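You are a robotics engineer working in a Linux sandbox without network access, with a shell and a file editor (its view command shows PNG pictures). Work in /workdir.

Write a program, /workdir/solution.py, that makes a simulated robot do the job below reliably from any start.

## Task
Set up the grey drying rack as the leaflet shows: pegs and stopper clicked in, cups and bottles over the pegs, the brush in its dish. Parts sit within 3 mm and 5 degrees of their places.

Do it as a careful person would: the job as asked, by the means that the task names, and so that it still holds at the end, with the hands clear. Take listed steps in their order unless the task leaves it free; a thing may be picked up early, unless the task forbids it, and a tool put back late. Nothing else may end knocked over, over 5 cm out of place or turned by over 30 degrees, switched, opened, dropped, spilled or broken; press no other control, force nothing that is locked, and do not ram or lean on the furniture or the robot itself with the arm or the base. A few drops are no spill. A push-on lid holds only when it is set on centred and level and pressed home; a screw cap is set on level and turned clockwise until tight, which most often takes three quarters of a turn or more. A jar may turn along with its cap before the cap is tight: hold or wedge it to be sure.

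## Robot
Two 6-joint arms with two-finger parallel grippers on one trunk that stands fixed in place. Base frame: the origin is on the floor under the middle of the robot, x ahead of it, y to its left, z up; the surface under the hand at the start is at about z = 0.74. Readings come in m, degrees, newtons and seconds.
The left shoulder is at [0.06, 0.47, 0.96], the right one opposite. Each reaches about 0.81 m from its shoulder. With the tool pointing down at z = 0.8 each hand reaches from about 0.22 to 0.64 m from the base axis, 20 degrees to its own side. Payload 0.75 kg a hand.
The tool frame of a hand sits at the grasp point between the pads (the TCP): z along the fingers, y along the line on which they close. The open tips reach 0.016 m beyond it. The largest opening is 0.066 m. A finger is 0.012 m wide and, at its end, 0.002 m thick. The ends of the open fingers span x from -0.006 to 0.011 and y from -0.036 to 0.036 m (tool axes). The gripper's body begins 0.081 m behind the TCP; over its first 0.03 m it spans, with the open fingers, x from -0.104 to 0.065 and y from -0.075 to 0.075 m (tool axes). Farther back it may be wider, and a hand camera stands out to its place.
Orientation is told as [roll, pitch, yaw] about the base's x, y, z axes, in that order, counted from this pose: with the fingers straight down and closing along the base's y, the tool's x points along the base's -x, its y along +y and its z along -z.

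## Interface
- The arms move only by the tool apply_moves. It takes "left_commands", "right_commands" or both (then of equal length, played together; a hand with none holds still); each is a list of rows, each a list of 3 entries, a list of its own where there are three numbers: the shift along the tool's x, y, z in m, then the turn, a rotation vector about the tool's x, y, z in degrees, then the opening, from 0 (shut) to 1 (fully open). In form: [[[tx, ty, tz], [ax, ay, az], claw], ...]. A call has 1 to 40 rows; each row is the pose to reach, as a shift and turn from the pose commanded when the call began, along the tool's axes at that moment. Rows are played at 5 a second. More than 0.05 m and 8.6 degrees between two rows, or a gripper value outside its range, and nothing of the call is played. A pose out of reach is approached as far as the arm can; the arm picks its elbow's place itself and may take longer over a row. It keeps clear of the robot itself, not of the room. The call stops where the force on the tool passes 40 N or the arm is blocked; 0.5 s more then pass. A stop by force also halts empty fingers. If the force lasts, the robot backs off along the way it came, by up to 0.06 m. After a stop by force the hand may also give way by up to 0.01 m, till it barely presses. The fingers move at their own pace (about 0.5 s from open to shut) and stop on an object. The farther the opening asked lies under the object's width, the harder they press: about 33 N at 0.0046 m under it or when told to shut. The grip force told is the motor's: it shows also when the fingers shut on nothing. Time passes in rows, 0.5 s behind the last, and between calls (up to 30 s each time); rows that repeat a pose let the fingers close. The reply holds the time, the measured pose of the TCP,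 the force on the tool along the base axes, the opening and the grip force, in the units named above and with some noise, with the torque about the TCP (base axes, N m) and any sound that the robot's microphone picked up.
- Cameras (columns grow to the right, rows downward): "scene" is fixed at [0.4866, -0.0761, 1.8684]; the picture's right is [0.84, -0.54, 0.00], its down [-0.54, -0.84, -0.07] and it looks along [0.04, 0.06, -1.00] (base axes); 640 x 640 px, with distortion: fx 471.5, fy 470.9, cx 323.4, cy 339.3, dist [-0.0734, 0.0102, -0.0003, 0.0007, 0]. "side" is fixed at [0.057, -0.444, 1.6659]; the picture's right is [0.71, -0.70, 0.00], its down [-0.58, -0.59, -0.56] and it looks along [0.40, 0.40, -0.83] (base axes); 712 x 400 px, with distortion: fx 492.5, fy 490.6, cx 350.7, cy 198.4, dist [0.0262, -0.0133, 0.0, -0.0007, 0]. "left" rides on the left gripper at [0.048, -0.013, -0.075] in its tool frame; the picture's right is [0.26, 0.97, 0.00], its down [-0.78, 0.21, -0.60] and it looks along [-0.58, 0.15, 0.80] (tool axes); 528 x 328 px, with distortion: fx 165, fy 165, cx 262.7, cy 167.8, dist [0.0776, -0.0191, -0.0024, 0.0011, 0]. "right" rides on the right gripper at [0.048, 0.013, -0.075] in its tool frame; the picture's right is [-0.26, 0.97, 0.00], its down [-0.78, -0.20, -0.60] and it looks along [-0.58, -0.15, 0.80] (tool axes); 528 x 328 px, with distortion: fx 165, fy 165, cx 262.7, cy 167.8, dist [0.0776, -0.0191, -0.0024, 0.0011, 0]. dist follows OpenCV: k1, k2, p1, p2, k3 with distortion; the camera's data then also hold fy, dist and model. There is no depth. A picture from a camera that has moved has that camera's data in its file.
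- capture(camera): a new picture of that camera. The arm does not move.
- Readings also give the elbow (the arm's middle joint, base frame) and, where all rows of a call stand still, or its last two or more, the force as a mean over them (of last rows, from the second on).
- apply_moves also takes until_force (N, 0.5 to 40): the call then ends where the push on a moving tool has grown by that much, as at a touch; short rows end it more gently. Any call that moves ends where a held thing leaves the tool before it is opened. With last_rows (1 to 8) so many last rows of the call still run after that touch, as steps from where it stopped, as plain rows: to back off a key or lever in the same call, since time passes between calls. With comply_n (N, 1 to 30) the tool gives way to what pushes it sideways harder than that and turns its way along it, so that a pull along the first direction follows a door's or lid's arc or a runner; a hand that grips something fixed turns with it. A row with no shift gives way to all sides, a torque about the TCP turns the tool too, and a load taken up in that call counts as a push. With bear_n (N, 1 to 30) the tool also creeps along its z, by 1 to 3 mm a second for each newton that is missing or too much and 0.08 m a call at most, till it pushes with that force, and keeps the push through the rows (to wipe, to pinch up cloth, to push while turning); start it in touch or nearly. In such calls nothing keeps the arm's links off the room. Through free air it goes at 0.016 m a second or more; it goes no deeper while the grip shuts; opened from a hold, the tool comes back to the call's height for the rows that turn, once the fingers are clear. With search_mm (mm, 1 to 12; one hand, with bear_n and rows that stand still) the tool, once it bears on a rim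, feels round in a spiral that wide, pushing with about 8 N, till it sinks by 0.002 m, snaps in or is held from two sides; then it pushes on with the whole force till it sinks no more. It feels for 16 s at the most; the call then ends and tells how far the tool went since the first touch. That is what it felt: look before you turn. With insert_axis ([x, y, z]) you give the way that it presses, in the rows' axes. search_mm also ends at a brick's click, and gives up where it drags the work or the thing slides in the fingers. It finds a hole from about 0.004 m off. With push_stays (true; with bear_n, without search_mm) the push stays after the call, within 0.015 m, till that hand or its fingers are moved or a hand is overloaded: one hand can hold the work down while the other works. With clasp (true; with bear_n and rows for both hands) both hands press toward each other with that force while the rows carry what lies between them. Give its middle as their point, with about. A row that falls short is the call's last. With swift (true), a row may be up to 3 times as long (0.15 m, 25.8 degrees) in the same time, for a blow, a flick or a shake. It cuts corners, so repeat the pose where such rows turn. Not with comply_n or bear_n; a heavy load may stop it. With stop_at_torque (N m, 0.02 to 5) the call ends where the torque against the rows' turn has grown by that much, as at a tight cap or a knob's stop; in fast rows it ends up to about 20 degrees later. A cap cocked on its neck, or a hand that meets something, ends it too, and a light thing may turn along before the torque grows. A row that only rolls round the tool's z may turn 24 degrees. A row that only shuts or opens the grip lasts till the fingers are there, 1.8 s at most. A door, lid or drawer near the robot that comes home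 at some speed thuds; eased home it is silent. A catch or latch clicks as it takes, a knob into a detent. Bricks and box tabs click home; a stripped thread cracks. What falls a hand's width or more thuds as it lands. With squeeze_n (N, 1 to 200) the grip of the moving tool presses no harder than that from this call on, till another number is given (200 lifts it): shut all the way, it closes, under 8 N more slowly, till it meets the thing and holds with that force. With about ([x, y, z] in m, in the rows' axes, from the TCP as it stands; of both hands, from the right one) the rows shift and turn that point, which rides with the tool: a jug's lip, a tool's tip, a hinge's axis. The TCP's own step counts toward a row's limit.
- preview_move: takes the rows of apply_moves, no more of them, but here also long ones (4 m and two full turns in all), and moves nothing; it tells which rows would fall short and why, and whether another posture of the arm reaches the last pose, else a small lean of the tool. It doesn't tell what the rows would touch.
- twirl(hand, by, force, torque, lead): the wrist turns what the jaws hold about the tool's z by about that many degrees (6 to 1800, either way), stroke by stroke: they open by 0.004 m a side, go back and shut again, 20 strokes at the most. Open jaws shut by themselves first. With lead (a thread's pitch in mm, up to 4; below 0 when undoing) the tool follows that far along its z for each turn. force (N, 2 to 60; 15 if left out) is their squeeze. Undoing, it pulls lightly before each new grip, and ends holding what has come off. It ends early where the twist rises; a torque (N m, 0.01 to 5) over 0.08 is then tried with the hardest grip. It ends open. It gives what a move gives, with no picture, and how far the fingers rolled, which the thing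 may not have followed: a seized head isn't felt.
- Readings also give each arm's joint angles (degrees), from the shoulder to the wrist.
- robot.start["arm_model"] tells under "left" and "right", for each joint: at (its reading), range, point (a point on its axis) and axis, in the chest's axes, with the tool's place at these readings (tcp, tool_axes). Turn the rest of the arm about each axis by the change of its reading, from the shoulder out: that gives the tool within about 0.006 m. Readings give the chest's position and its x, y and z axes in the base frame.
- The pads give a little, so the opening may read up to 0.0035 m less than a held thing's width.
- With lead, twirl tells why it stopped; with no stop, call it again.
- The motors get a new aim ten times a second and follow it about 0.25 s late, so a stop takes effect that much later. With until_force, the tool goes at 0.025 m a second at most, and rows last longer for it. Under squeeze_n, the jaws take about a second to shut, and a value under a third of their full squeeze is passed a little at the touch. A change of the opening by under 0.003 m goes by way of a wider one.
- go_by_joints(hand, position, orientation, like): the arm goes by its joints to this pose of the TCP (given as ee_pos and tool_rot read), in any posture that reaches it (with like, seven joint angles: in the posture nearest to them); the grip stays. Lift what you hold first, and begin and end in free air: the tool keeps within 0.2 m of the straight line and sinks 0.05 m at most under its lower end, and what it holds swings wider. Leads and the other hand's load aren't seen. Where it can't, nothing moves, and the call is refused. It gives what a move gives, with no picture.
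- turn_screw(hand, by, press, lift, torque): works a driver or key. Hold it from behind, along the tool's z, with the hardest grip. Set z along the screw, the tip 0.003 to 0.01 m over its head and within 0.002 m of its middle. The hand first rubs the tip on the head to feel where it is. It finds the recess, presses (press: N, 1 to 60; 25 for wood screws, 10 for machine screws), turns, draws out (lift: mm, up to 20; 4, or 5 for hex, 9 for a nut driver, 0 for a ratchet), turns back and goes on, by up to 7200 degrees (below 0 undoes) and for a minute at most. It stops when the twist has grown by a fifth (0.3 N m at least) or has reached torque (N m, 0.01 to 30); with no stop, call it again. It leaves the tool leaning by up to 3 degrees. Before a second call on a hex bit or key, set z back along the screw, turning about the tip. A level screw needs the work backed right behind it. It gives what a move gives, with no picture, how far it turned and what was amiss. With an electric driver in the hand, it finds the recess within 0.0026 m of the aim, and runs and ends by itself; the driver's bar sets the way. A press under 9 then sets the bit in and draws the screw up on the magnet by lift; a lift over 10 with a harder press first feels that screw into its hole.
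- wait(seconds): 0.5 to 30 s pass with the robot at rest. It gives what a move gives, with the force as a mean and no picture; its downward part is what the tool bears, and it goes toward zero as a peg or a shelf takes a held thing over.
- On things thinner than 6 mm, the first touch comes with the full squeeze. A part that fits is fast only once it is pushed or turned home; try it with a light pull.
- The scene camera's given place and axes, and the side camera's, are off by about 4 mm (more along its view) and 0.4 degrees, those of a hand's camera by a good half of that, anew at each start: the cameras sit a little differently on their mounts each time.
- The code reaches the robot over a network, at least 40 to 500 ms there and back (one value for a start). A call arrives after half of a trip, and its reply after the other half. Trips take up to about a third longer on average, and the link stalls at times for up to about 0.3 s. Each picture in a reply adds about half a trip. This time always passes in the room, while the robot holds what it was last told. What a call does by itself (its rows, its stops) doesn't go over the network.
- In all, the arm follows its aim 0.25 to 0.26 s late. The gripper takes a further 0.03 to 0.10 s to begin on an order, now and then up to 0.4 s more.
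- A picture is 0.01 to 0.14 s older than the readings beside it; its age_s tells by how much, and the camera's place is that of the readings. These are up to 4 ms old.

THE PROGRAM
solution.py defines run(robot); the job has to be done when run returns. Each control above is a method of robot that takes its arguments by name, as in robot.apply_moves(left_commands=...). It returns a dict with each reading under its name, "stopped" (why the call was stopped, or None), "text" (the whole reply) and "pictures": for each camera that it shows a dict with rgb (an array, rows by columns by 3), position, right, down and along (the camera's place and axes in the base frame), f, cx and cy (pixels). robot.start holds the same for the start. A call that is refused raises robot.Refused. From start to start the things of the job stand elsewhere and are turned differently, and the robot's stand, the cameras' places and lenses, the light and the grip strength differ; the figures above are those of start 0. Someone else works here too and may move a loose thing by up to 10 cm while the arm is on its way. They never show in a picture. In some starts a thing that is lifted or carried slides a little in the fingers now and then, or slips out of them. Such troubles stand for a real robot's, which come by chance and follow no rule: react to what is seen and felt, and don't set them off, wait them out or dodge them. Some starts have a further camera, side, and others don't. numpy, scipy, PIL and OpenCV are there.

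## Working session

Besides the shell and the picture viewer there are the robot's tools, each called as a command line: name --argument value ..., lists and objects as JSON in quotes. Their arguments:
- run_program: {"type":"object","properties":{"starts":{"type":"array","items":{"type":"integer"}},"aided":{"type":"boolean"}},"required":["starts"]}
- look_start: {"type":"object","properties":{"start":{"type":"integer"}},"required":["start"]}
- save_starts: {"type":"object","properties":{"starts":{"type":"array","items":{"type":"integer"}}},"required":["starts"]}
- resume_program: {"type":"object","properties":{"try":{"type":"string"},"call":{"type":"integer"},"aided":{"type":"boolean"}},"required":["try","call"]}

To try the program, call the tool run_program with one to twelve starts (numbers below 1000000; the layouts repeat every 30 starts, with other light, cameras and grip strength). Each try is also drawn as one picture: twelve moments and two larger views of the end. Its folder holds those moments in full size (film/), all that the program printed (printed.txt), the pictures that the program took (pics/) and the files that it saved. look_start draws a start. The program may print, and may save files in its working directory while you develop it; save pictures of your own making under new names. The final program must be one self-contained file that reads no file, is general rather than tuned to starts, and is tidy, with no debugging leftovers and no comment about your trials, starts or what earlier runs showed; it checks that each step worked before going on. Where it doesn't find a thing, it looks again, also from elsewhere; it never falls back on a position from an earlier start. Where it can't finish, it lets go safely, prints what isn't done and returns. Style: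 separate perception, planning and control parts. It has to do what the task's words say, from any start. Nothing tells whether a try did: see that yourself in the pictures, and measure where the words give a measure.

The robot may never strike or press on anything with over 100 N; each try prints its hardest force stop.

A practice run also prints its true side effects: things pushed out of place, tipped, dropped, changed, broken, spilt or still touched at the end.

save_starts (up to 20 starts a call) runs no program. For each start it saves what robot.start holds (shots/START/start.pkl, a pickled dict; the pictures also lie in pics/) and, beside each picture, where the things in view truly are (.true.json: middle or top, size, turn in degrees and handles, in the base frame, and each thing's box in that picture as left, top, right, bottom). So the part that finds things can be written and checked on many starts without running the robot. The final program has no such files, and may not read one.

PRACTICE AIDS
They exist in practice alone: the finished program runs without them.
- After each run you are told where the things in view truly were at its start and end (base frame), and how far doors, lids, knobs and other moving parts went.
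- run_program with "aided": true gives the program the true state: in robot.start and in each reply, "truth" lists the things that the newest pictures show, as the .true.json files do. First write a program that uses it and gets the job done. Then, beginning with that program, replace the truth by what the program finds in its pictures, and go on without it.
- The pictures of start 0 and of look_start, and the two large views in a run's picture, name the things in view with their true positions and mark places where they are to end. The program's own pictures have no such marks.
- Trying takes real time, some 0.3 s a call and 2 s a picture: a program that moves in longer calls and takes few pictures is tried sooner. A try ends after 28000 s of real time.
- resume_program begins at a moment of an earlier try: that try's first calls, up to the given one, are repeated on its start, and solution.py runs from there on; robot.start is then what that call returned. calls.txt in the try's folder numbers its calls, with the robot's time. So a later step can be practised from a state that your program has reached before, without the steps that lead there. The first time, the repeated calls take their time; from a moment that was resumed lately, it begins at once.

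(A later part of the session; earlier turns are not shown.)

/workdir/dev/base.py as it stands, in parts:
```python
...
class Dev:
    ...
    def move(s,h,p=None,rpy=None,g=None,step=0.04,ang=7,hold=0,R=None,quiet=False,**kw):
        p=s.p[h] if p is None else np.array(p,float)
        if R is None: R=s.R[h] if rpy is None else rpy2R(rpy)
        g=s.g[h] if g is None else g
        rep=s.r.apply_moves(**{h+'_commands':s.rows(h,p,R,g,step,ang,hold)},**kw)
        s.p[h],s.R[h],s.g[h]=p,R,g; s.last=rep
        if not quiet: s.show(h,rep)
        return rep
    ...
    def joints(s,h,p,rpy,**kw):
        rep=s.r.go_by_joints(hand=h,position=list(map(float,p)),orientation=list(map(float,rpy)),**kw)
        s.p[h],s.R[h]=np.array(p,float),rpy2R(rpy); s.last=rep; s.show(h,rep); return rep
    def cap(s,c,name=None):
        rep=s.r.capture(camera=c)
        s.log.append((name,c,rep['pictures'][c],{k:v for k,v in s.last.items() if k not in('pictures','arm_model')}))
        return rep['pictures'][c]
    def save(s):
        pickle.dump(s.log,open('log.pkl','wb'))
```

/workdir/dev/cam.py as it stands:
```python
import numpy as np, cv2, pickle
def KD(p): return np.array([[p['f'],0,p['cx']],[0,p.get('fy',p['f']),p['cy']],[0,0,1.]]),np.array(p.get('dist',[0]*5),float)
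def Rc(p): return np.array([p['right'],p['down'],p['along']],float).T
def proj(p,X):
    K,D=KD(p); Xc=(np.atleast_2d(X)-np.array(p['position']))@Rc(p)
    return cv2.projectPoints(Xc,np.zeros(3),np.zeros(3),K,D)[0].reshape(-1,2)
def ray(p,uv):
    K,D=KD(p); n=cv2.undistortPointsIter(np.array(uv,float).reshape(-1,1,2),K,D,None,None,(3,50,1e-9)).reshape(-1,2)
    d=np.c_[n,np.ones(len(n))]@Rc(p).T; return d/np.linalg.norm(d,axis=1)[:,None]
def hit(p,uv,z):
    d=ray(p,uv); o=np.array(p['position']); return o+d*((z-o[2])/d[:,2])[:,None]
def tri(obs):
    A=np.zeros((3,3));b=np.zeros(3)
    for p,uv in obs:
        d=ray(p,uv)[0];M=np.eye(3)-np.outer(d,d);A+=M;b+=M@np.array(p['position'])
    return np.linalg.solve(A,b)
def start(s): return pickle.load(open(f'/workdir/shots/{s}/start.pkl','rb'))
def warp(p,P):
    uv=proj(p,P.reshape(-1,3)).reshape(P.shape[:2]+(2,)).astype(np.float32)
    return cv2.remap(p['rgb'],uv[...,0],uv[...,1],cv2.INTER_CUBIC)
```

run_program --starts '[0]' --aided true

```text
start 0: the program ran to its end; ended at 67 s after 51 calls; force stops 0; side effects: none; picture: runs/003_start0/film.png
truly, at the start (base frame, m): grey drying rack middle [0.534, 0.021, 0.753], turned -90.0 degrees; yellow espresso cup middle [0.463, -0.351, 0.772], turned -88.0 degrees; blue espresso cup middle [0.467, -0.434, 0.772], turned -88.0 degrees; orange espresso cup middle [0.46, -0.268, 0.772], turned -88.0 degrees; orange espresso cup middle [0.546, -0.265, 0.772], turned -88.0 degrees; yellow espresso cup middle [0.549, -0.348, 0.772], turned -88.0 degrees; blue espresso cup middle [0.553, -0.431, 0.772], turned -88.0 degrees; pink drinking bottle middle [0.674, -0.403, 0.814], turned -88.0 degrees; purple drinking bottle middle [0.669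, -0.283, 0.814], turned -88.0 degrees; white brush dish middle [0.588, 0.264, 0.756], turned -92.0 degrees; round pot brush middle [0.588, 0.409, 0.777], turned -92.0 degrees; short white peg middle [0.438, 0.422, 0.766], turned -92.0 degrees; short white peg middle [0.436, 0.344, 0.766], turned -92.0 degrees; short white peg middle [0.433, 0.266, 0.766], turned -92.0 degrees; short white peg middle [0.51, 0.42, 0.766], turned -92.0 degrees; short white peg middle [0.508, 0.342, 0.766], turned -92.0 degrees
truly, at the end (base frame, m): grey drying rack middle [0.541, 0.018, 0.753], turned -89.0 degrees; yellow espresso cup middle [0.463, -0.351, 0.772], turned -88.0 degrees; blue espresso cup middle [0.467, -0.434, 0.772], turned -88.0 degrees; orange espresso cup middle [0.46, -0.268, 0.772], turned -88.0 degrees; orange espresso cup middle [0.546, -0.265, 0.772], turned -88.0 degrees; yellow espresso cup middle [0.549, -0.348, 0.772], turned -88.0 degrees; blue espresso cup middle [0.553, -0.431, 0.772], turned -88.0 degrees; pink drinking bottle middle [0.674, -0.403, 0.814], turned -88.0 degrees; purple drinking bottle middle [0.669, -0.283, 0.814], turned -88.0 degrees; white brush dish middle [0.588, 0.264, 0.756], turned -92.0 degrees; round pot brush middle [0.588, 0.409, 0.777], turned -92.0 degrees; short white peg middle [0.438, 0.422, 0.766], turned -92.0 degrees; short white peg middle [0.436, 0.344, 0.766], turned -92.0 degrees; short white peg middle [0.433, 0.266, 0.766], turned -92.0 degrees; short white peg middle [0.51, 0.42, 0.766], turned -92.0 degrees; short white peg middle [0.508, 0.342, 0.766], turned -92.0 degrees
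, -16.7, -9.9] F [0.9, -1.1, 2.2] gap 0.066 0.1 stop None []
19.6 left cmd [ 0.68 -0.08  0.85] [  0. -25. -15.] got [0.539, 0.0722, 0.7738] [0.1, -16.0, -9.2] F [5.2, -3.6, 6.4] gap 0.066 0.1 stop None []
22.7 left cmd [0.55 0.05 0.9 ] [0. 0. 0.] got [0.4003, 0.1853, 0.8382] [2.6, 9.2, 4.8] F [11.7, -9.4, -5.9] gap 0.066 0.0 stop None []
25.2 left cmd [0.45 0.05 0.9 ] [0. 0. 0.] got [0.3062, 0.1777, 0.8583] [2.8, 8.9, 4.9] F [9.4, -9.3, -4.2] gap 0.066 0.1 stop None []
27.6 left cmd [0.45 0.08 0.83] [0. 0. 0.] got [0.294, 0.206, 0.7986] [1.6, 8.0, 4.9] F [1.1, -1.8, 5.2] gap 0.066 0.2 stop None []
30.3 left cmd [0.53 0.08 0.81] [0. 0. 0.] got [0.3682, 0.2147, 0.7659] [1.8, 8.5, 5.2] F [-7.6, 5.6, 3.0] gap 0.066 0.1 stop None []
33.3 left cmd [ 0.45 -0.08  0.81] [0. 0. 0.] got [0.3056, 0.0474, 0.7728] [2.1, 8.2, 4.7] F [-7.4, 11.4, 2.8] gap 0.066 0.1 stop None []
36.0 left cmd [ 0.58 -0.08  0.81] [0. 0. 0.] got [0.4032, 0.0411, 0.7565] [1.7, 9.8, -1.0] F [-25.9, 20.8, 15.2] gap 0.0644 0.2 stop None []
39.2 left cmd [0.45 0.1  0.9 ] [0. 0. 0.] got [0.3059, 0.2236, 0.862] [2.4, 9.0, 5.1] F [8.6, -8.5, -4.2] gap 0.066 0.2 stop None []
42.6 left cmd [0.42 0.34 0.88] [0. 0. 0.] got [0.2533, 0.4608, 0.8573] [1.3, 8.8, 5.1] F [9.8, -0.6, -3.3] gap 0.066 0.1 stop None []
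44.9 left cmd [0.43 0.34 0.83] [0. 0. 0.] got [0.2562, 0.4621, 0.8102] [1.3, 8.1, 5.0] F [0.3, -0.6, 4.8] gap 0.066 0.1 stop None []
47.4 left cmd [0.53 0.34 0.86] [0. 0. 0.] got [0.355, 0.471, 0.823] [1.2, 8.5, 5.0] F [-8.8, 0.1, 0.5] gap 0.066 0.1 stop None []
50.0 left cmd [0.55 0.26 0.82] [0. 0. 0.] got [0.3757, 0.396, 0.7766] [1.6, 8.8, 4.8] F [-7.4, 1.6, 4.0] gap 0.066 0.0 stop None []
52.6 left cmd [0.5  0.26 0.9 ] [0. 0. 0.] got [0.3442, 0.3867, 0.8607] [1.7, 8.9, 4.9] F [10.6, -1.9, -4.9] gap 0.066 0.1 stop None []
55.4 left cmd [0.33 0.38 1.  ] [0. 0. 0.] got [0.1795, 0.49, 0.9921] [1.2, 8.3, 5.0] F [3.5, 0.4, 0.7] gap 0.066 0.0 stop None []
57.5 right cmd [ 0.42 -0.34  0.92] [0. 0. 0.] got [0.4151, -0.3435, 0.9162] [-0.3, 1.1, 0.0] F [-9.0, -3.4, 0.5] gap 0.066 0.0 stop None []
60.0 right cmd [ 0.4  -0.3   0.85] [0. 0. 0.] got [0.4002, -0.2999, 0.8507] [-0.1, 0.2, 0.1] F [2.3, 1.6, 4.4] gap 0.066 0.1 stop None []
63.0 right cmd [ 0.57 -0.34  0.93] [0. 0. 0.] got [0.5681, -0.339, 0.9252] [-0.2, 0.9, -0.2] F [-18.1, -5.4, -2.9] gap 0.066 0.1 stop None []
65.8 right cmd [ 0.33 -0.38  1.  ] [0. 0. 0.] got [0.3362, -0.3804, 0.996] [-0.1, 0.6, 0.0] F [8.2, 2.0, 0.5] gap 0.066 0.0 stop None []
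```

```bash
cd /workdir; ls runs/003_start0 runs/003_start0/*/; head -c 9000 runs/003_start0/printed.txt | cut -c1-600; head -20 runs/003_start0/calls.txt | cut -c1-300
```

```text
runs/003_start0:
calls.txt
film
film.png
log.pkl
pics
printed.txt
solution.py

runs/003_start0/film/:
00_0s.png
01_7s.png
02_13s.png
03_25s.png
04_30s.png
05_36s.png
06_43s.png
07_48s.png
08_53s.png
09_66s.png
10_66s.png
11_67s.png

runs/003_start0/pics/:
000_left.json
000_left.png
000_right.json
000_right.png
000_scene.json
000_scene.png
000_side.json
000_side.png
005_left.json
005_left.png
008_left.json
008_left.png
010_left.json
010_left.png
012_left.json
012_left.png
015_left.json
015_left.png
017_left.json
017_left.png
020_left.json
020_left.png
022_left.json
022_left.png
025_left.json
025_left.png
027_left.json
027_left.png
030_left.json
030_left.png
032_left.json
032_left.png
035_left.json
035_left.png
037_left.json
037_left.png
040_left.json
040_left.png
042_left.json
042_left.png
044_left.json
044_left.png
047_left.json
047_left.png
049_left.json
049_left.png
053_right.json
053_right.png
056_right.json
056_right.png
058_right.json
058_right.png
061_scene.json
061_scene.png
062_side.json
062_side.png
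/workdir/runs/003_start0 ['.link', 'solution.py', 'printed.txt', 'pics'] ['Refused', 'start']
[{'name': 'grey drying rack', 'centre': [0.534, 0.021, 0.753], 'size': [0.33, 0.254, 0.026], 'yaw': -90.0, 'tilt': 0, 'foot_top_z': [0.74, 0.766]}, {'name': 'yellow espresso cup', 'centre': [0.463, -0.351, 0.772], 'size': [0.056, 0.056, 0.057], 'yaw': -88.0, 'tilt': 0, 'foot_top_z': [0.744, 0.801]}, {'name': 'blue espresso cup', 'centre': [0.467, -0.434, 0.772], 'size': [0.056, 0.056, 0.057], 'yaw': -88.0, 'tilt': 0, 'foot_top_z': [0.744, 0.801]}, {'name': 'orange espresso cup', 'centre': [0.46, -0.268, 0.772], 'size': [0.056, 0.056, 0.057], 'yaw': -88.0, 'tilt': 0, 'foot_top_z': [0.744, 0.801
{'stopped': None, 'text': 'left hand would fall short: row 2 (row 2: the arm is stretched; short by 0.444 m and 0.0 degrees; no clear posture reaches the last pose from here)', 'left hand would fall short': 'row 2 (row 2: the arm is stretched; short by 0.444 m and 0.0 degrees; no clear posture reaches the last pose from here)', 'truth': [{'name': 'grey drying rack', 'centre': [0.534, 0.021, 0.753], 'size': [0.33, 0.254, 0.026], 'yaw': -90.0, 'tilt': 0, 'foot_top_z': [0.74, 0.766]}, {'name': 'yellow espresso cup', 'centre': [0.463, -0.351, 0.772], 'size': [0.056, 0.056, 0.057], 'yaw': -88.0, 't
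1.4 left cmd [0.3786 0.1743 0.9827] [ 0.5  0.7 -0.2] got [0.3786, 0.1746, 0.9828] [0.6, 0.7, -0.2] F [-3.8, 3.6, -2.4] gap 0.066 0.1 stop None []
clock: 1.4
left_ee_pos: [0.3786, 0.1746, 0.9828]
left_tool_rot: [0.6, 0.7, -0.2]
left_wrist_force: [-3.8, 3.6, -2.4]
left_mean force: [-4.38, 4.28, -2.74]
left_ft_torque: [-0.24, -0.11, 0.03]
left_finger_gap: 0.066
left_grip_force: 0.1
left_joint angles: [42.8, 16.4, 0.0, 82.9, 0.0, 81.7, 42.6]
left_elbow: [0.164, 0.3739, 1.2309]
right_ee_pos: [0.3808, -0.1696, 0.9899]
right_tool_rot: [-0.7, 0.6, 0.2]
right_wrist_force: [-3.2, -3.4, -1.8]
right_mean force: [-3.3, -3.65, -1.75]
right_ft_torque: [0.22, -0.04, 0.01]
right_finger_gap: 0.066
right_grip_force: 0.0
right_joint angles: [43.1, 17.1, 0.0, 80.4, -0.1, 83.4, 42.9]
right_elbow: [0.1661, -0.3711, 1.2289]
left joints allow a turn about the tool's z of: [210.0, -130.0]
chest position: [-0.0, -0.0, 0.96]
chest axes: [[1.0, 0.0, 0.0], [0.0, 1.0, 0.0], [0.0, 0.0, 1.0]]
dict_keys(['stopped', 'text', 'clock', 'left_ee_pos', 'left_tool_rot', 'left_wrist_force', 'left_mean force', 'left_ft_torque', 'left_finger_gap', 'left_grip_force', 'left_joint angles', 'left_elbow', 'right_ee_pos', 'right_tool_rot', 'right_wrist_force', 'right_mean force', 'right_ft_torque', 'right_finger_gap', 'right_grip_force', 'right_joint angles', 'right_elbow', "left joints allow a turn about the tool's z of", 'chest position', 'chest axes', 'truth', 'pictures'])
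3.3 right cmd [ 0.33 -0.38  1.  ] [0. 0. 0.] got [0.33, -0.38, 0.9949] [-0.4, 1.0, -0.1] F [9.1, 2.9, 2.5] gap 0.066 0.2 stop None []
clock: 3.3
left_ee_pos: [0.3787, 0.1745, 0.9829]
left_tool_rot: [0.6, 0.7, -0.2]
left_wrist_force: [-4.2, 3.0, -2.4]
left_ft_torque: [-0.22, -0.14, 0.01]
left_finger_gap: 0.066
left_grip_force: 0.1
left_joint angles: [42.8, 16.4, 0.0, 82.9, 0.0, 81.7, 42.6]
left_elbow: [0.1639, 0.3729, 1.231]
right_ee_pos: [0.33, -0.38, 0.9949]
right_tool_rot: [-0.4, 1.0, -0.1]
right_wrist_force: [9.1, 2.9, 2.5]
right_ft_torque: [-0.21, 0.26, 0.01]
right_finger_gap: 0.066
right_grip_force: 0.2
right_joint angles: [18.4, -11.7, 0.0, 115.5, 0.0, 77.4, 18.5]
right_elbow: [0.0569, -0.471, 1.266]
chest position: [-0.0, -0.0, 0.96]
chest axes: [[1.0, -0.0001, 0.0], [0.0001, 1.0, 0.0], [0.0, 0.0, 1.0]]
4.5 left cmd [0.4 0.2 1. ] [0. 0. 0.] got [0.3989, 0.2017, 0.9861] [1.2, 1.4, 0.1] F [-2.0, 1.6, -5.8] gap 0.066 0.0 stop None []
clock: 4.5
left_ee_pos: [0.3989, 0.2017, 0.9861]
left_tool_rot: [1.2, 1.4, 0.1]
left_wrist_force: [-2.0, 1.6, -5.8]
left_ft_torque: [-0.25, -0.18, 0.06]
left_finger_gap: 0.066
left_grip_force: 0.0
left_joint angles: [38.4, 16.4, 0.0, 82.2, 0.0, 83.2, 38.5]
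left_elbow: [0.1709, 0.382, 1.2311]
right_ee_pos: [0.3297, -0.3801, 0.9945]
right_tool_rot: [-0.4, 1.1, -0.1]
right_wrist_force: [9.4, 4.2, 2.2]
right_ft_torque: [-0.22, 0.29, 0.0]
right_finger_gap: 0.066
right_grip_force: 0.1
right_joint angles: [18.4, -11.8, 0.0, 115.6, 0.0, 77.4, 18.5]
right_elbow: [0.0569, -0.471, 1.266]
chest position: [-0.0, -0.0, 0.96]
chest axes: [[1.0, 0.0, 0.0], [0.0, 1.0, 0.0], [0.0, 0.0, 1.0]]
taken dict_keys(['stopped', 'text', 'taken', 'truth', 'pictures'])
7.4 left cmd [0.7  0.12 0.93] [  0. -25. -15.] got [0.6022, 0.1463, 0.949] [-0.8, -16.6, -9.9] F [0.5, 0.6, 3.3] gap 0.066 0.1 stop None []
10.0 left cmd [0.68 0.12 0.85] [  0. -25. -15.] got [0.5673, 0.1474, 0.8504] [0.2, -14.6, -10.2] F [20.7, -13.5, -3.7] gap 0.066 0.0 stop None []
12.1 left cmd [0.7  0.   0.93] [  0. -25. -15.] got [0.5832, 0.098, 0.8987] [-0.6, -16.3, -10.1] F [-10.0, 7.2, 0.8] gap 0.066 0.1 stop None []
14.7 left cmd [0.68 0.   0.85] [  0. -25. -15.] got [0.5486, 0.1017, 0.8026] [0.4, -14.7, -10.3] F [20.8, -15.8, -5.4] gap 0.066 0.1 stop None []
16.9 left c
1 0.2 s preview_move
2 1.4 s apply_moves
3 3.3 s go_by_joints
4 4.5 s go_by_joints
5 4.9 s capture
6 7.4 s apply_moves
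7 7.8 s capture
8 10.0 s apply_moves
9 10.4 s capture
10 12.1 s apply_moves
11 12.6 s capture
12 14.7 s apply_moves
13 15.1 s capture
14 16.9 s apply_moves
15 17.4 s capture
16 19.6 s apply_moves
17 20.1 s capture
18 22.7 s apply_moves
19 23.1 s capture
20 25.2 s apply_moves
```

```bash
cd /workdir; cat > dev/mont.py <<'E'
import sys,cv2,numpy as np
# usage: mont.py out cols scale files...
out,cols,sc=sys.argv[1],int(sys.argv[2]),float(sys.argv[3]); fs=sys.argv[4:]
ims=[]
for f in fs:
    im=cv2.imread(f)
    if f.endswith(('left.png','right.png')): im=im[::-1,::-1].copy()
    im=cv2.resize(im,None,fx=sc,fy=sc,interpolation=cv2.INTER_CUBIC if sc>1 else cv2.INTER_AREA)
    cv2.putText(im,f.split('/')[-1][:-4],(5,18),0,0.6,(0,0,255),2); ims.append(im)
H=max(i.shape[0] for i in ims);W=max(i.shape[1] for i in ims)
ims=[cv2.copyMakeBorder(i,0,H-i.shape[0],0,W-i.shape[1],cv2.BORDER_CONSTANT) for i in ims]
while len(ims)%cols: ims.append(np.zeros_like(ims[0]))
cv2.imwrite(out,np.vstack([np.hstack(ims[i:i+cols]) for i in range(0,len(ims),cols)]))
E
cd runs/003_start0/pics; python3 /workdir/dev/mont.py /workdir/tmp/a.jpg 2 1.7 008_left.png 010_left.png 015_left.png 020_left.png 053_right.png 058_right.png
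```

```text
(no output)
```

View /workdir/tmp/a.jpg

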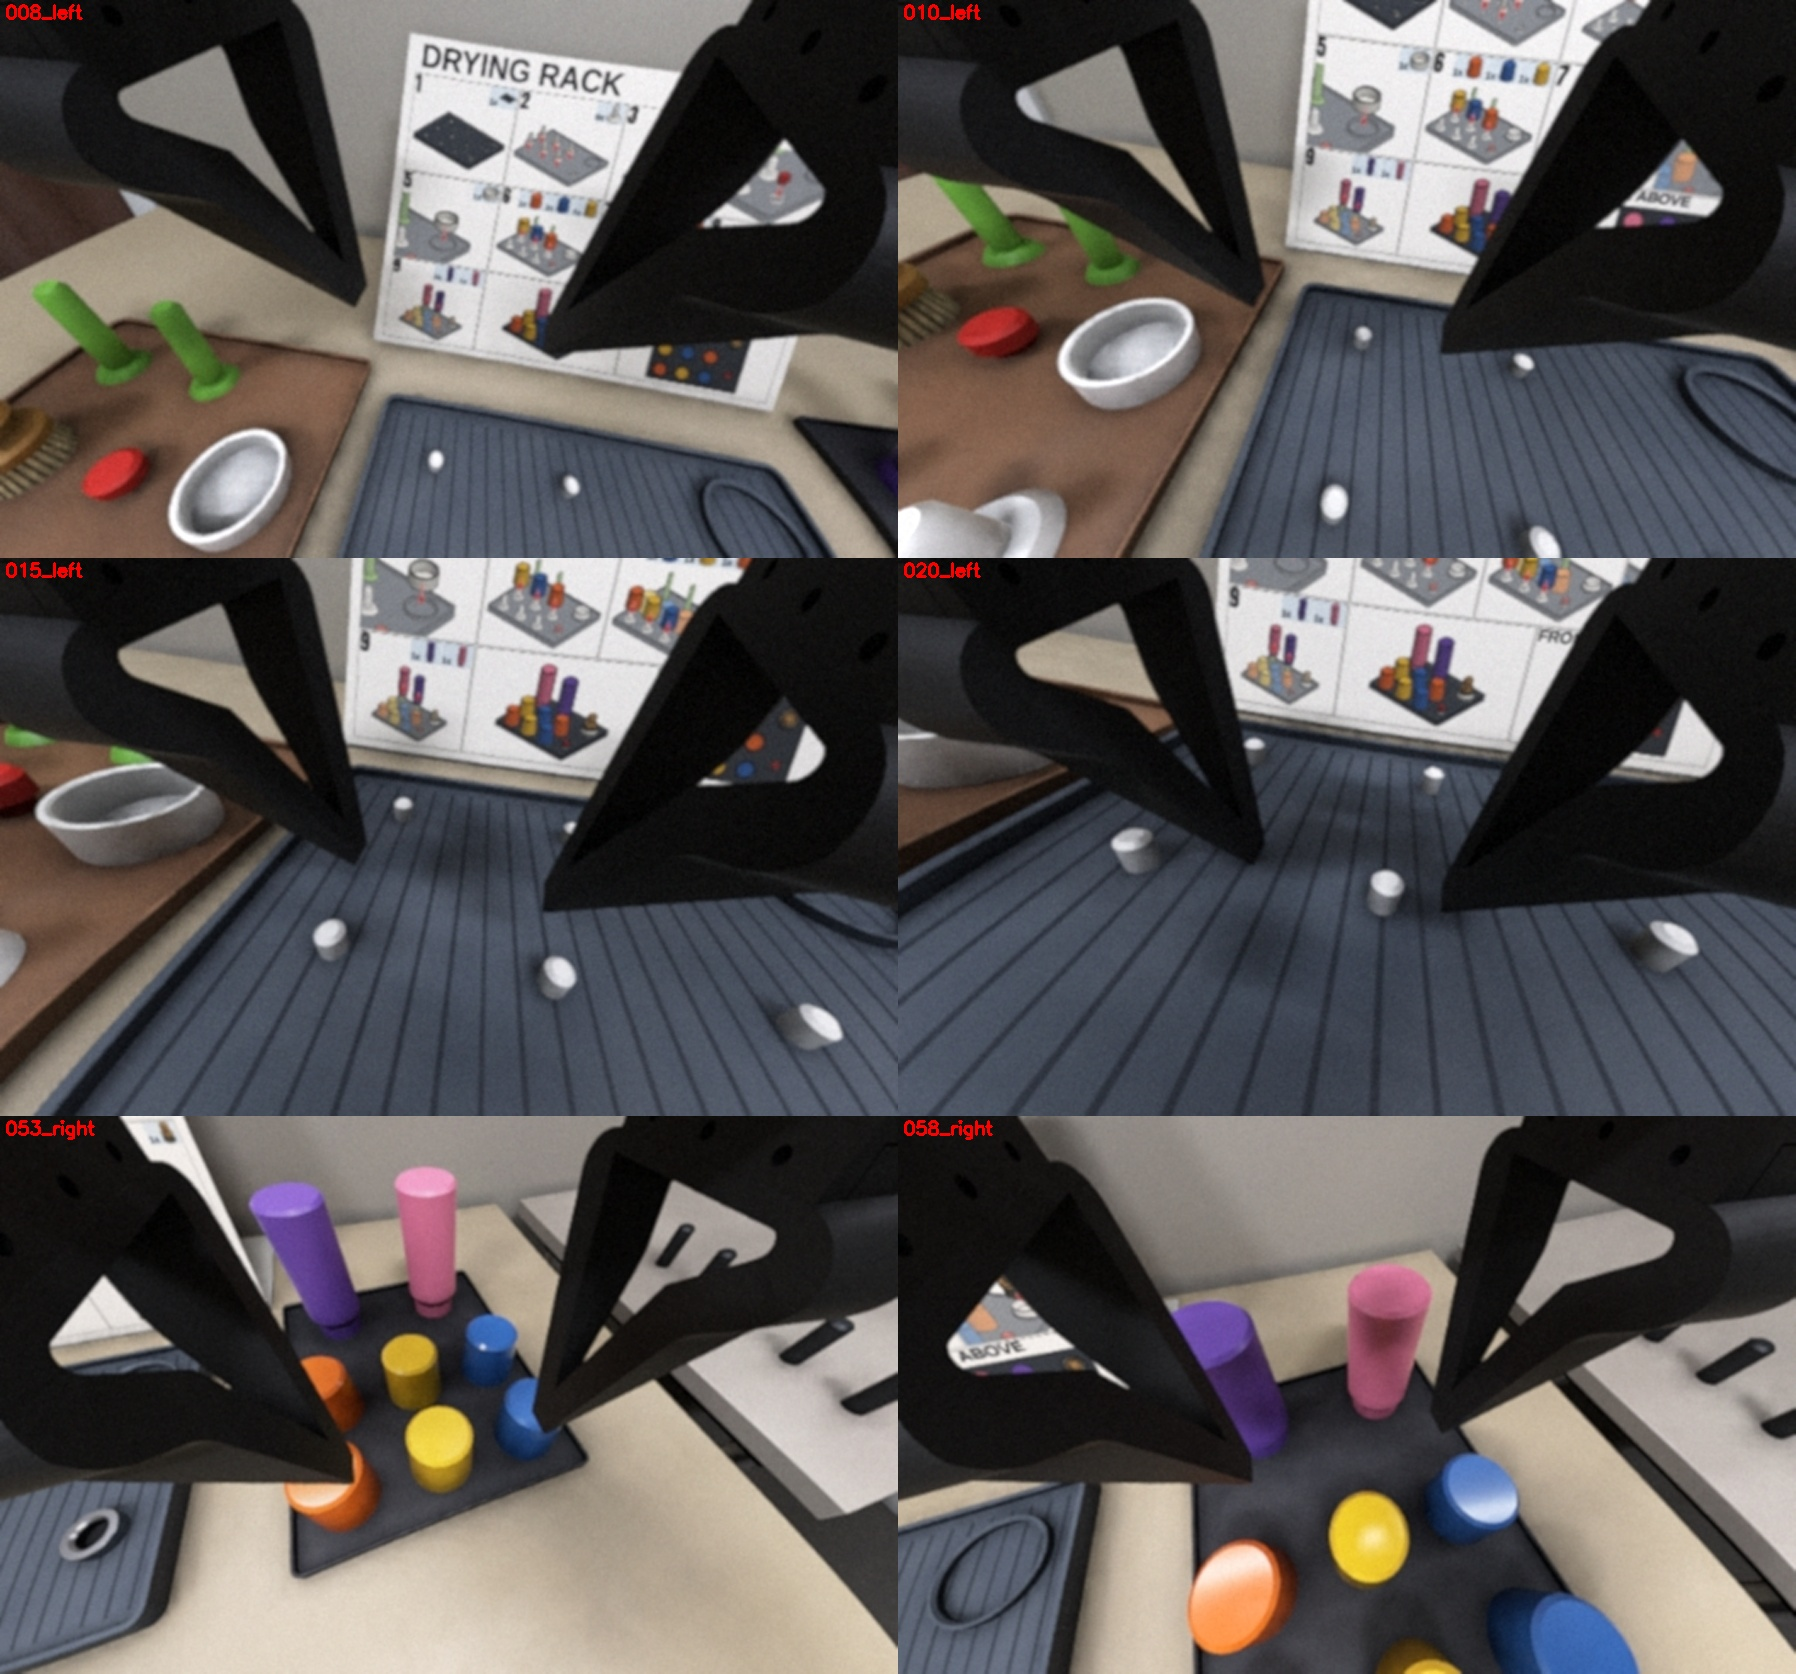

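View /workdir/runs/003_start0/film.png

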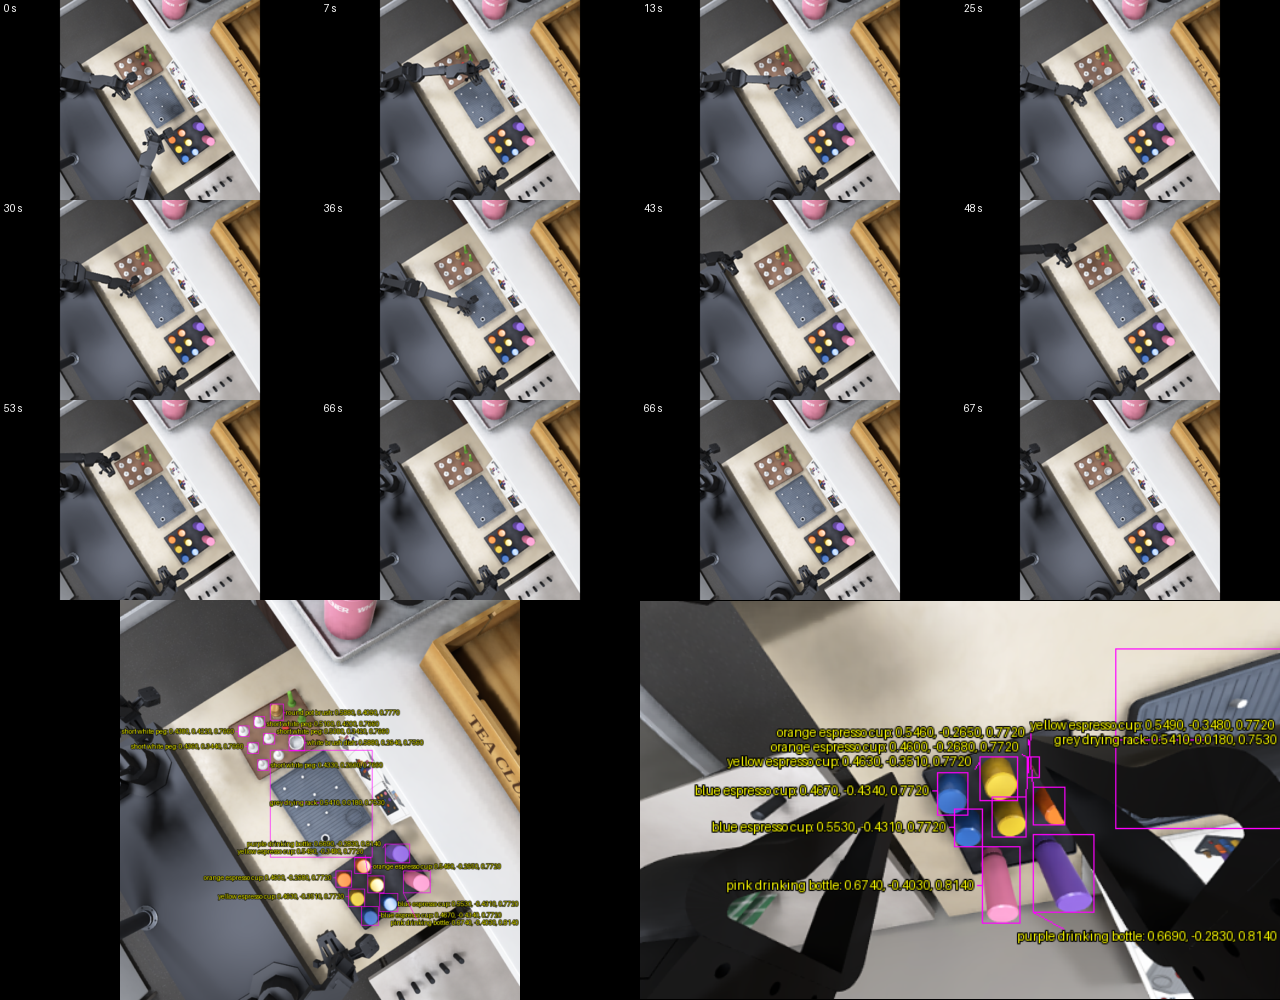

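```bash
cd /workdir; cat >> dev/cam.py <<'E'
import json,glob
def truth(s):
    th={}
    for f in glob.glob(f'/workdir/shots/{s}/pics/*.true.json'):
        for t in json.load(open(f))['things']: th[(t['name'],tuple(t['centre']))]=t
    return list(th.values())
def loadpic(path):
    p=json.load(open(path[:-4]+'.json')); p['rgb']=cv2.imread(path)[...,::-1].copy(); return p
def ortho(p,c,yaw,z,hx,hy,res):
    a,b=np.meshgrid(np.arange(hx,-hx,-res),np.arange(hy,-hy,-res),indexing='ij')
    cs,sn=np.cos(np.radians(yaw)),np.sin(np.radians(yaw))
    return warp(p,np.stack([c[0]+cs*a-sn*b,c[1]+sn*a+cs*b,0*a+z],-1))
E
cat > tmp/a.py <<'E'
import sys; sys.path.insert(0,'dev')
from cam import *
ims=[]
for s in (2,4,6,10):
    p=start(s)['pictures']['scene']; t=[t for t in truth(s) if 'rack' in t['name']][0]
    im=ortho(p,t['centre'],t['yaw']+90,0.762,0.16,0.2,0.0005)[...,::-1].copy(); ims.append(im)
cv2.imwrite('tmp/a.jpg',np.vstack([np.hstack(ims[i:i+2]) for i in range(0,4,2)]))
p=loadpic('runs/003_start0/pics/061_scene.png')
cv2.imwrite('tmp/b.jpg',ortho(p,[0.55,0],0,0.745,0.35,0.65,0.001)[...,::-1])
E
python3 tmp/a.py
```

```text
(no output)
```

View /workdir/tmp/a.jpg

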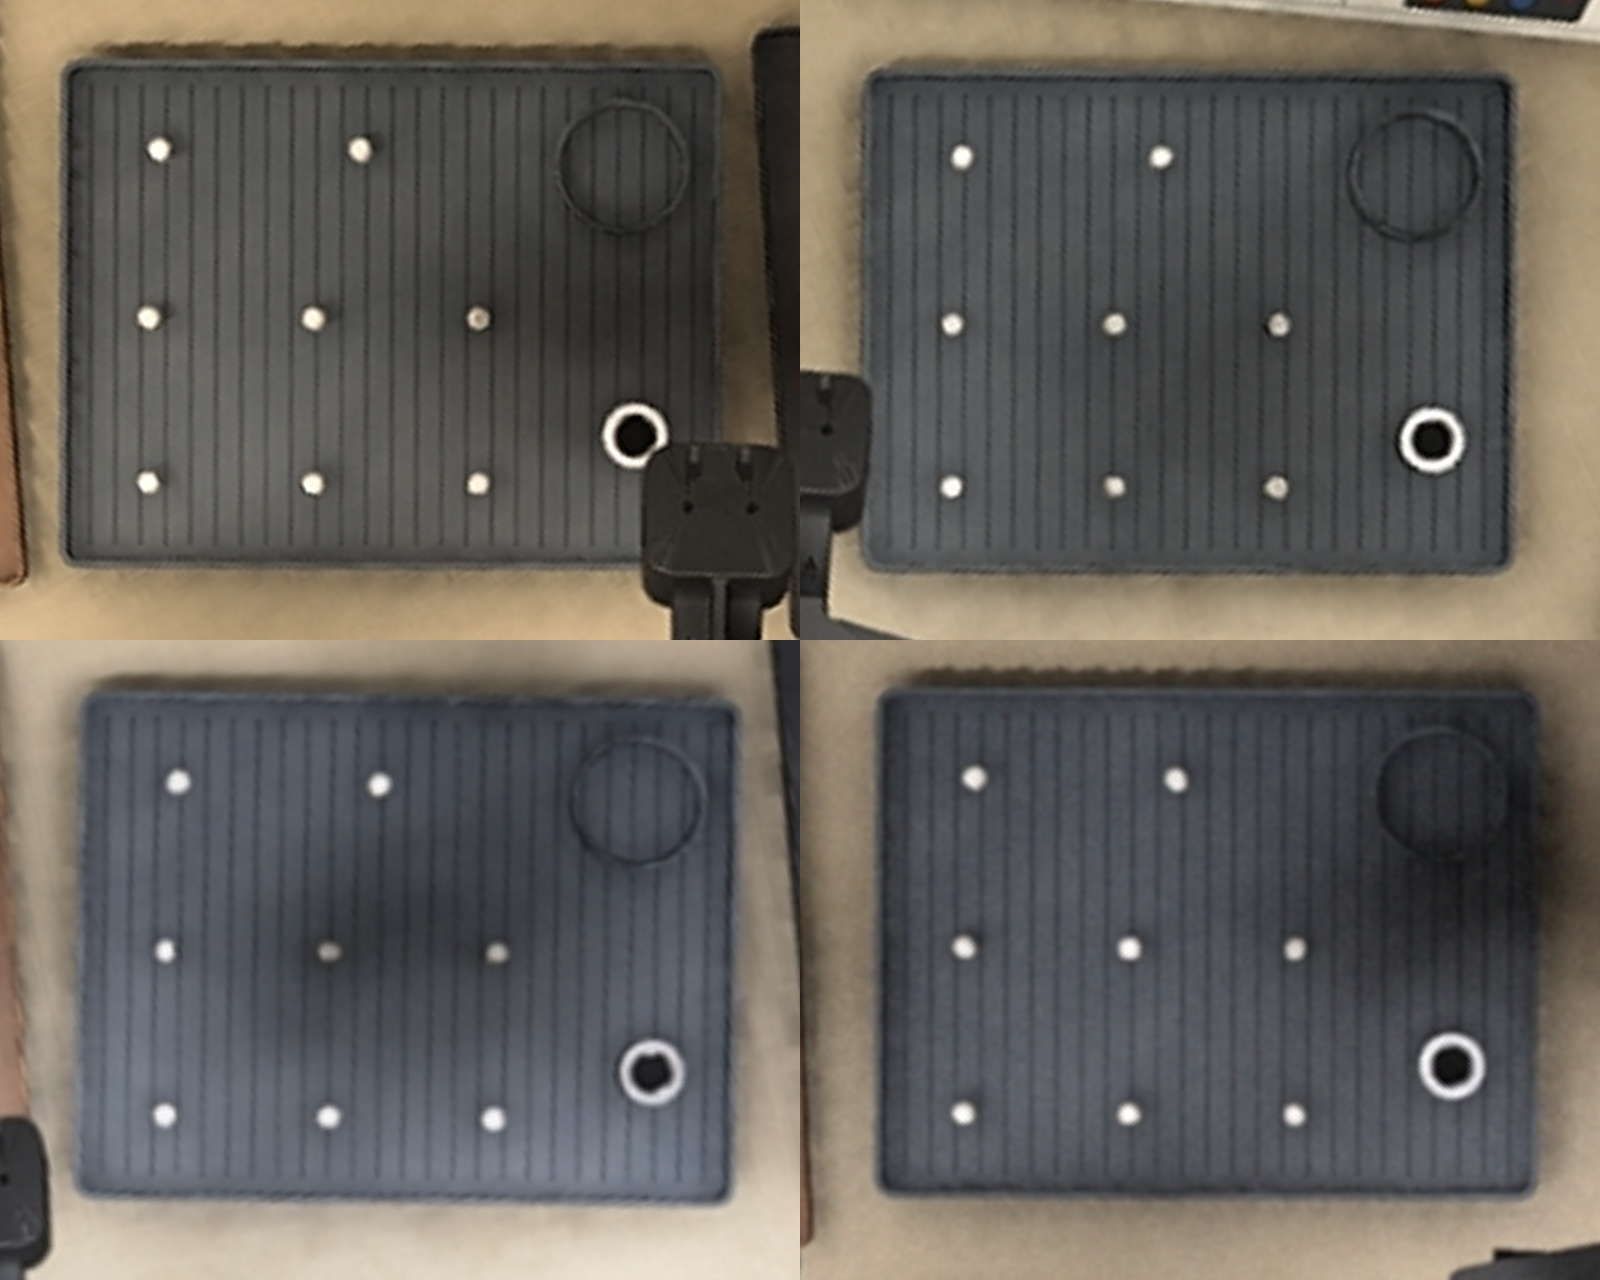

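View /workdir/tmp/b.jpg

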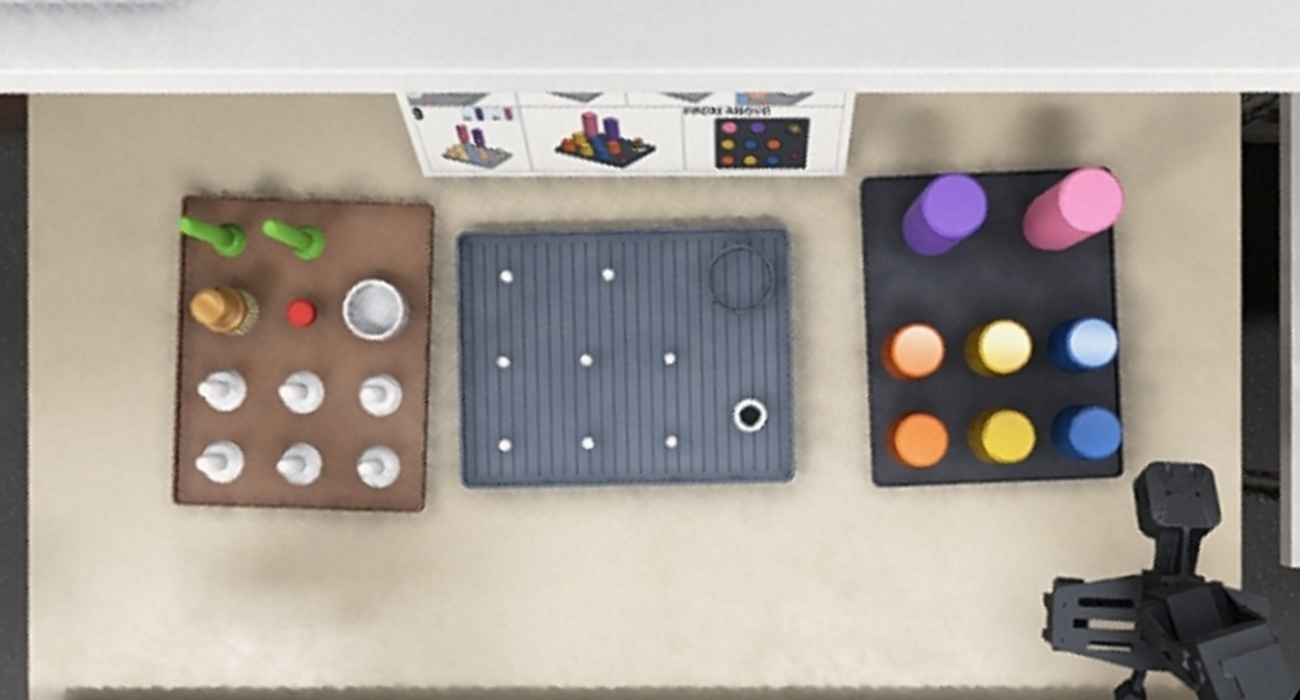

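```bash
cd /workdir; cat > dev/kin.py <<'E'
import numpy as np
from scipy.spatial.transform import Rotation as Rot
def rot(v):
    v=np.asarray(v,float); a=np.linalg.norm(v)
    if a<1e-12: return np.eye(3)
    k=v/a; K=np.array([[0,-k[2],k[1]],[k[2],0,-k[0]],[-k[1],k[0],0]])
    return np.eye(3)+np.sin(a)*K+(1-np.cos(a))*K@K
def rotvec(R): return Rot.from_matrix(R).as_rotvec()
class Kin:
    def __init__(s,start,h):
        m=start['arm_model'][h]; idx=[0,1,3,4,5,6]; s.idx=idx
        c=np.array(start['chest position'],float)
        s.q0=np.radians(m['at'])[idx]; s.pt=np.array(m['point'])[idx]+c; s.ax=np.array(m['axis'])[idx]
        s.ax/=np.linalg.norm(s.ax,axis=1)[:,None]
        s.p0=np.array(m['tcp'])+c; s.R0=Rot.from_matrix(np.array(m['tool_axes']).T).as_matrix()
        s.S=s.pt[1]
    def fk(s,q,jac=False):
        R=np.eye(3);t=np.zeros(3);A=[];P=[]
        for i in range(6):
            A.append(R@s.ax[i]);P.append(R@s.pt[i]+t)
            r=rot(s.ax[i]*(q[i]-s.q0[i])); t=t+R@(s.pt[i]-r@s.pt[i]); R=R@r
        p=R@s.p0+t; R=R@s.R0
        if not jac: return p,R
        A=np.array(A);P=np.array(P)
        return p,R,np.vstack([np.cross(A,p-P).T,A.T])
    def ik(s,p,R,q):
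        q=np.array(q,float)
        for _ in range(60):
            pp,RR,J=s.fk(q,True); e=np.r_[p-pp,rotvec(R@RR.T)]
            if np.abs(e).max()<1e-7: break
            d=np.linalg.solve(J.T@J+1e-6*np.eye(6),J.T@e); q+=d*min(1,0.3/np.abs(d).max())
        return q
def tool(az,tilt,roll=0):
    return rot([0,0,np.radians(az)])@rot([0,-np.radians(tilt),0])@rot([np.radians(roll),0,0])@np.diag([-1.,1,-1])
def radial(h,p):
    S=np.array([0.06,0.47 if h=='left' else -0.47]); d=np.array(p[:2])-S
    return np.degrees(np.arctan2(d[1],d[0]))
def wristd(h,p,R): return np.linalg.norm(np.array(p)-0.2*R[:,2]-[0.06,0.47 if h=='left' else -0.47,0.96])
E
cat > dev/e2.py <<'E'
def run(robot):
    d=Dev(robot); rng=np.random.default_rng(1); rec=[]
    def mv(h,p,R,tag,**kw):
        rep=d.move(h,p,R=R,quiet=True,**kw)
        rec.append((h,tag,np.array(p),R,{k:v for k,v in rep.items() if k not in('pictures','truth')}))
        if rep['stopped'] or 'short' in rep['text']: print(tag,rep['text'])
    d.joints('right',[0.25,-0.42,1.0],[0,0,0]); d.joints('left',[0.25,0.42,1.0],[0,0,0])
    d.cap('scene')
    for h,sg in(('left',1),('right',-1)):
        n=0
        mv(h,[0.35,0.2*sg,0.95],tool(0,0),'go')
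        while n<22:
            p=np.array([rng.uniform(0.33,0.52),sg*rng.uniform(-0.08,0.15),rng.uniform(0.83,0.90)])
            R=tool(radial(h,p)*rng.uniform(0.3,1.0),rng.uniform(0,35))
            if wristd(h,p,R)>0.585: continue
            n+=1
            mv(h,p,R,'big',hold=2); d.cap(h,len(rec)-1)
            if n%4==0:
                for k in range(6):
                    p=p+rng.normal(0,0.003,3); mv(h,p,R,'small',hold=1)
                    if k%2: d.cap(h,len(rec)-1)
        p=np.array([0.42,0.12*sg,0.86]);R=tool(radial(h,p),20)
        mv(h,p,R,'big',hold=2)
        u=np.array([R[0,2],R[1,2],0]);u/=np.linalg.norm(u)
        for ax in (np.array([0,0,1.]),u,np.cross([0,0,1],u)):
            for k in (2,4,6,8,10,12,10,8,6,4,2,0,-2,-4,-6,-8,-10,0):
                mv(h,p+ax*k*0.001,R,'hyst')
        mv(h,[0.35,0.2*sg,0.95],tool(0,0),'go')
        mv(h,[0.25,0.42*sg,1.0],tool(0,0),'go')
    pickle.dump(rec,open('rec.pkl','wb')); d.save()
E
cat dev/base.py dev/kin.py dev/e2.py > solution.py
```

```text
(no output)
```

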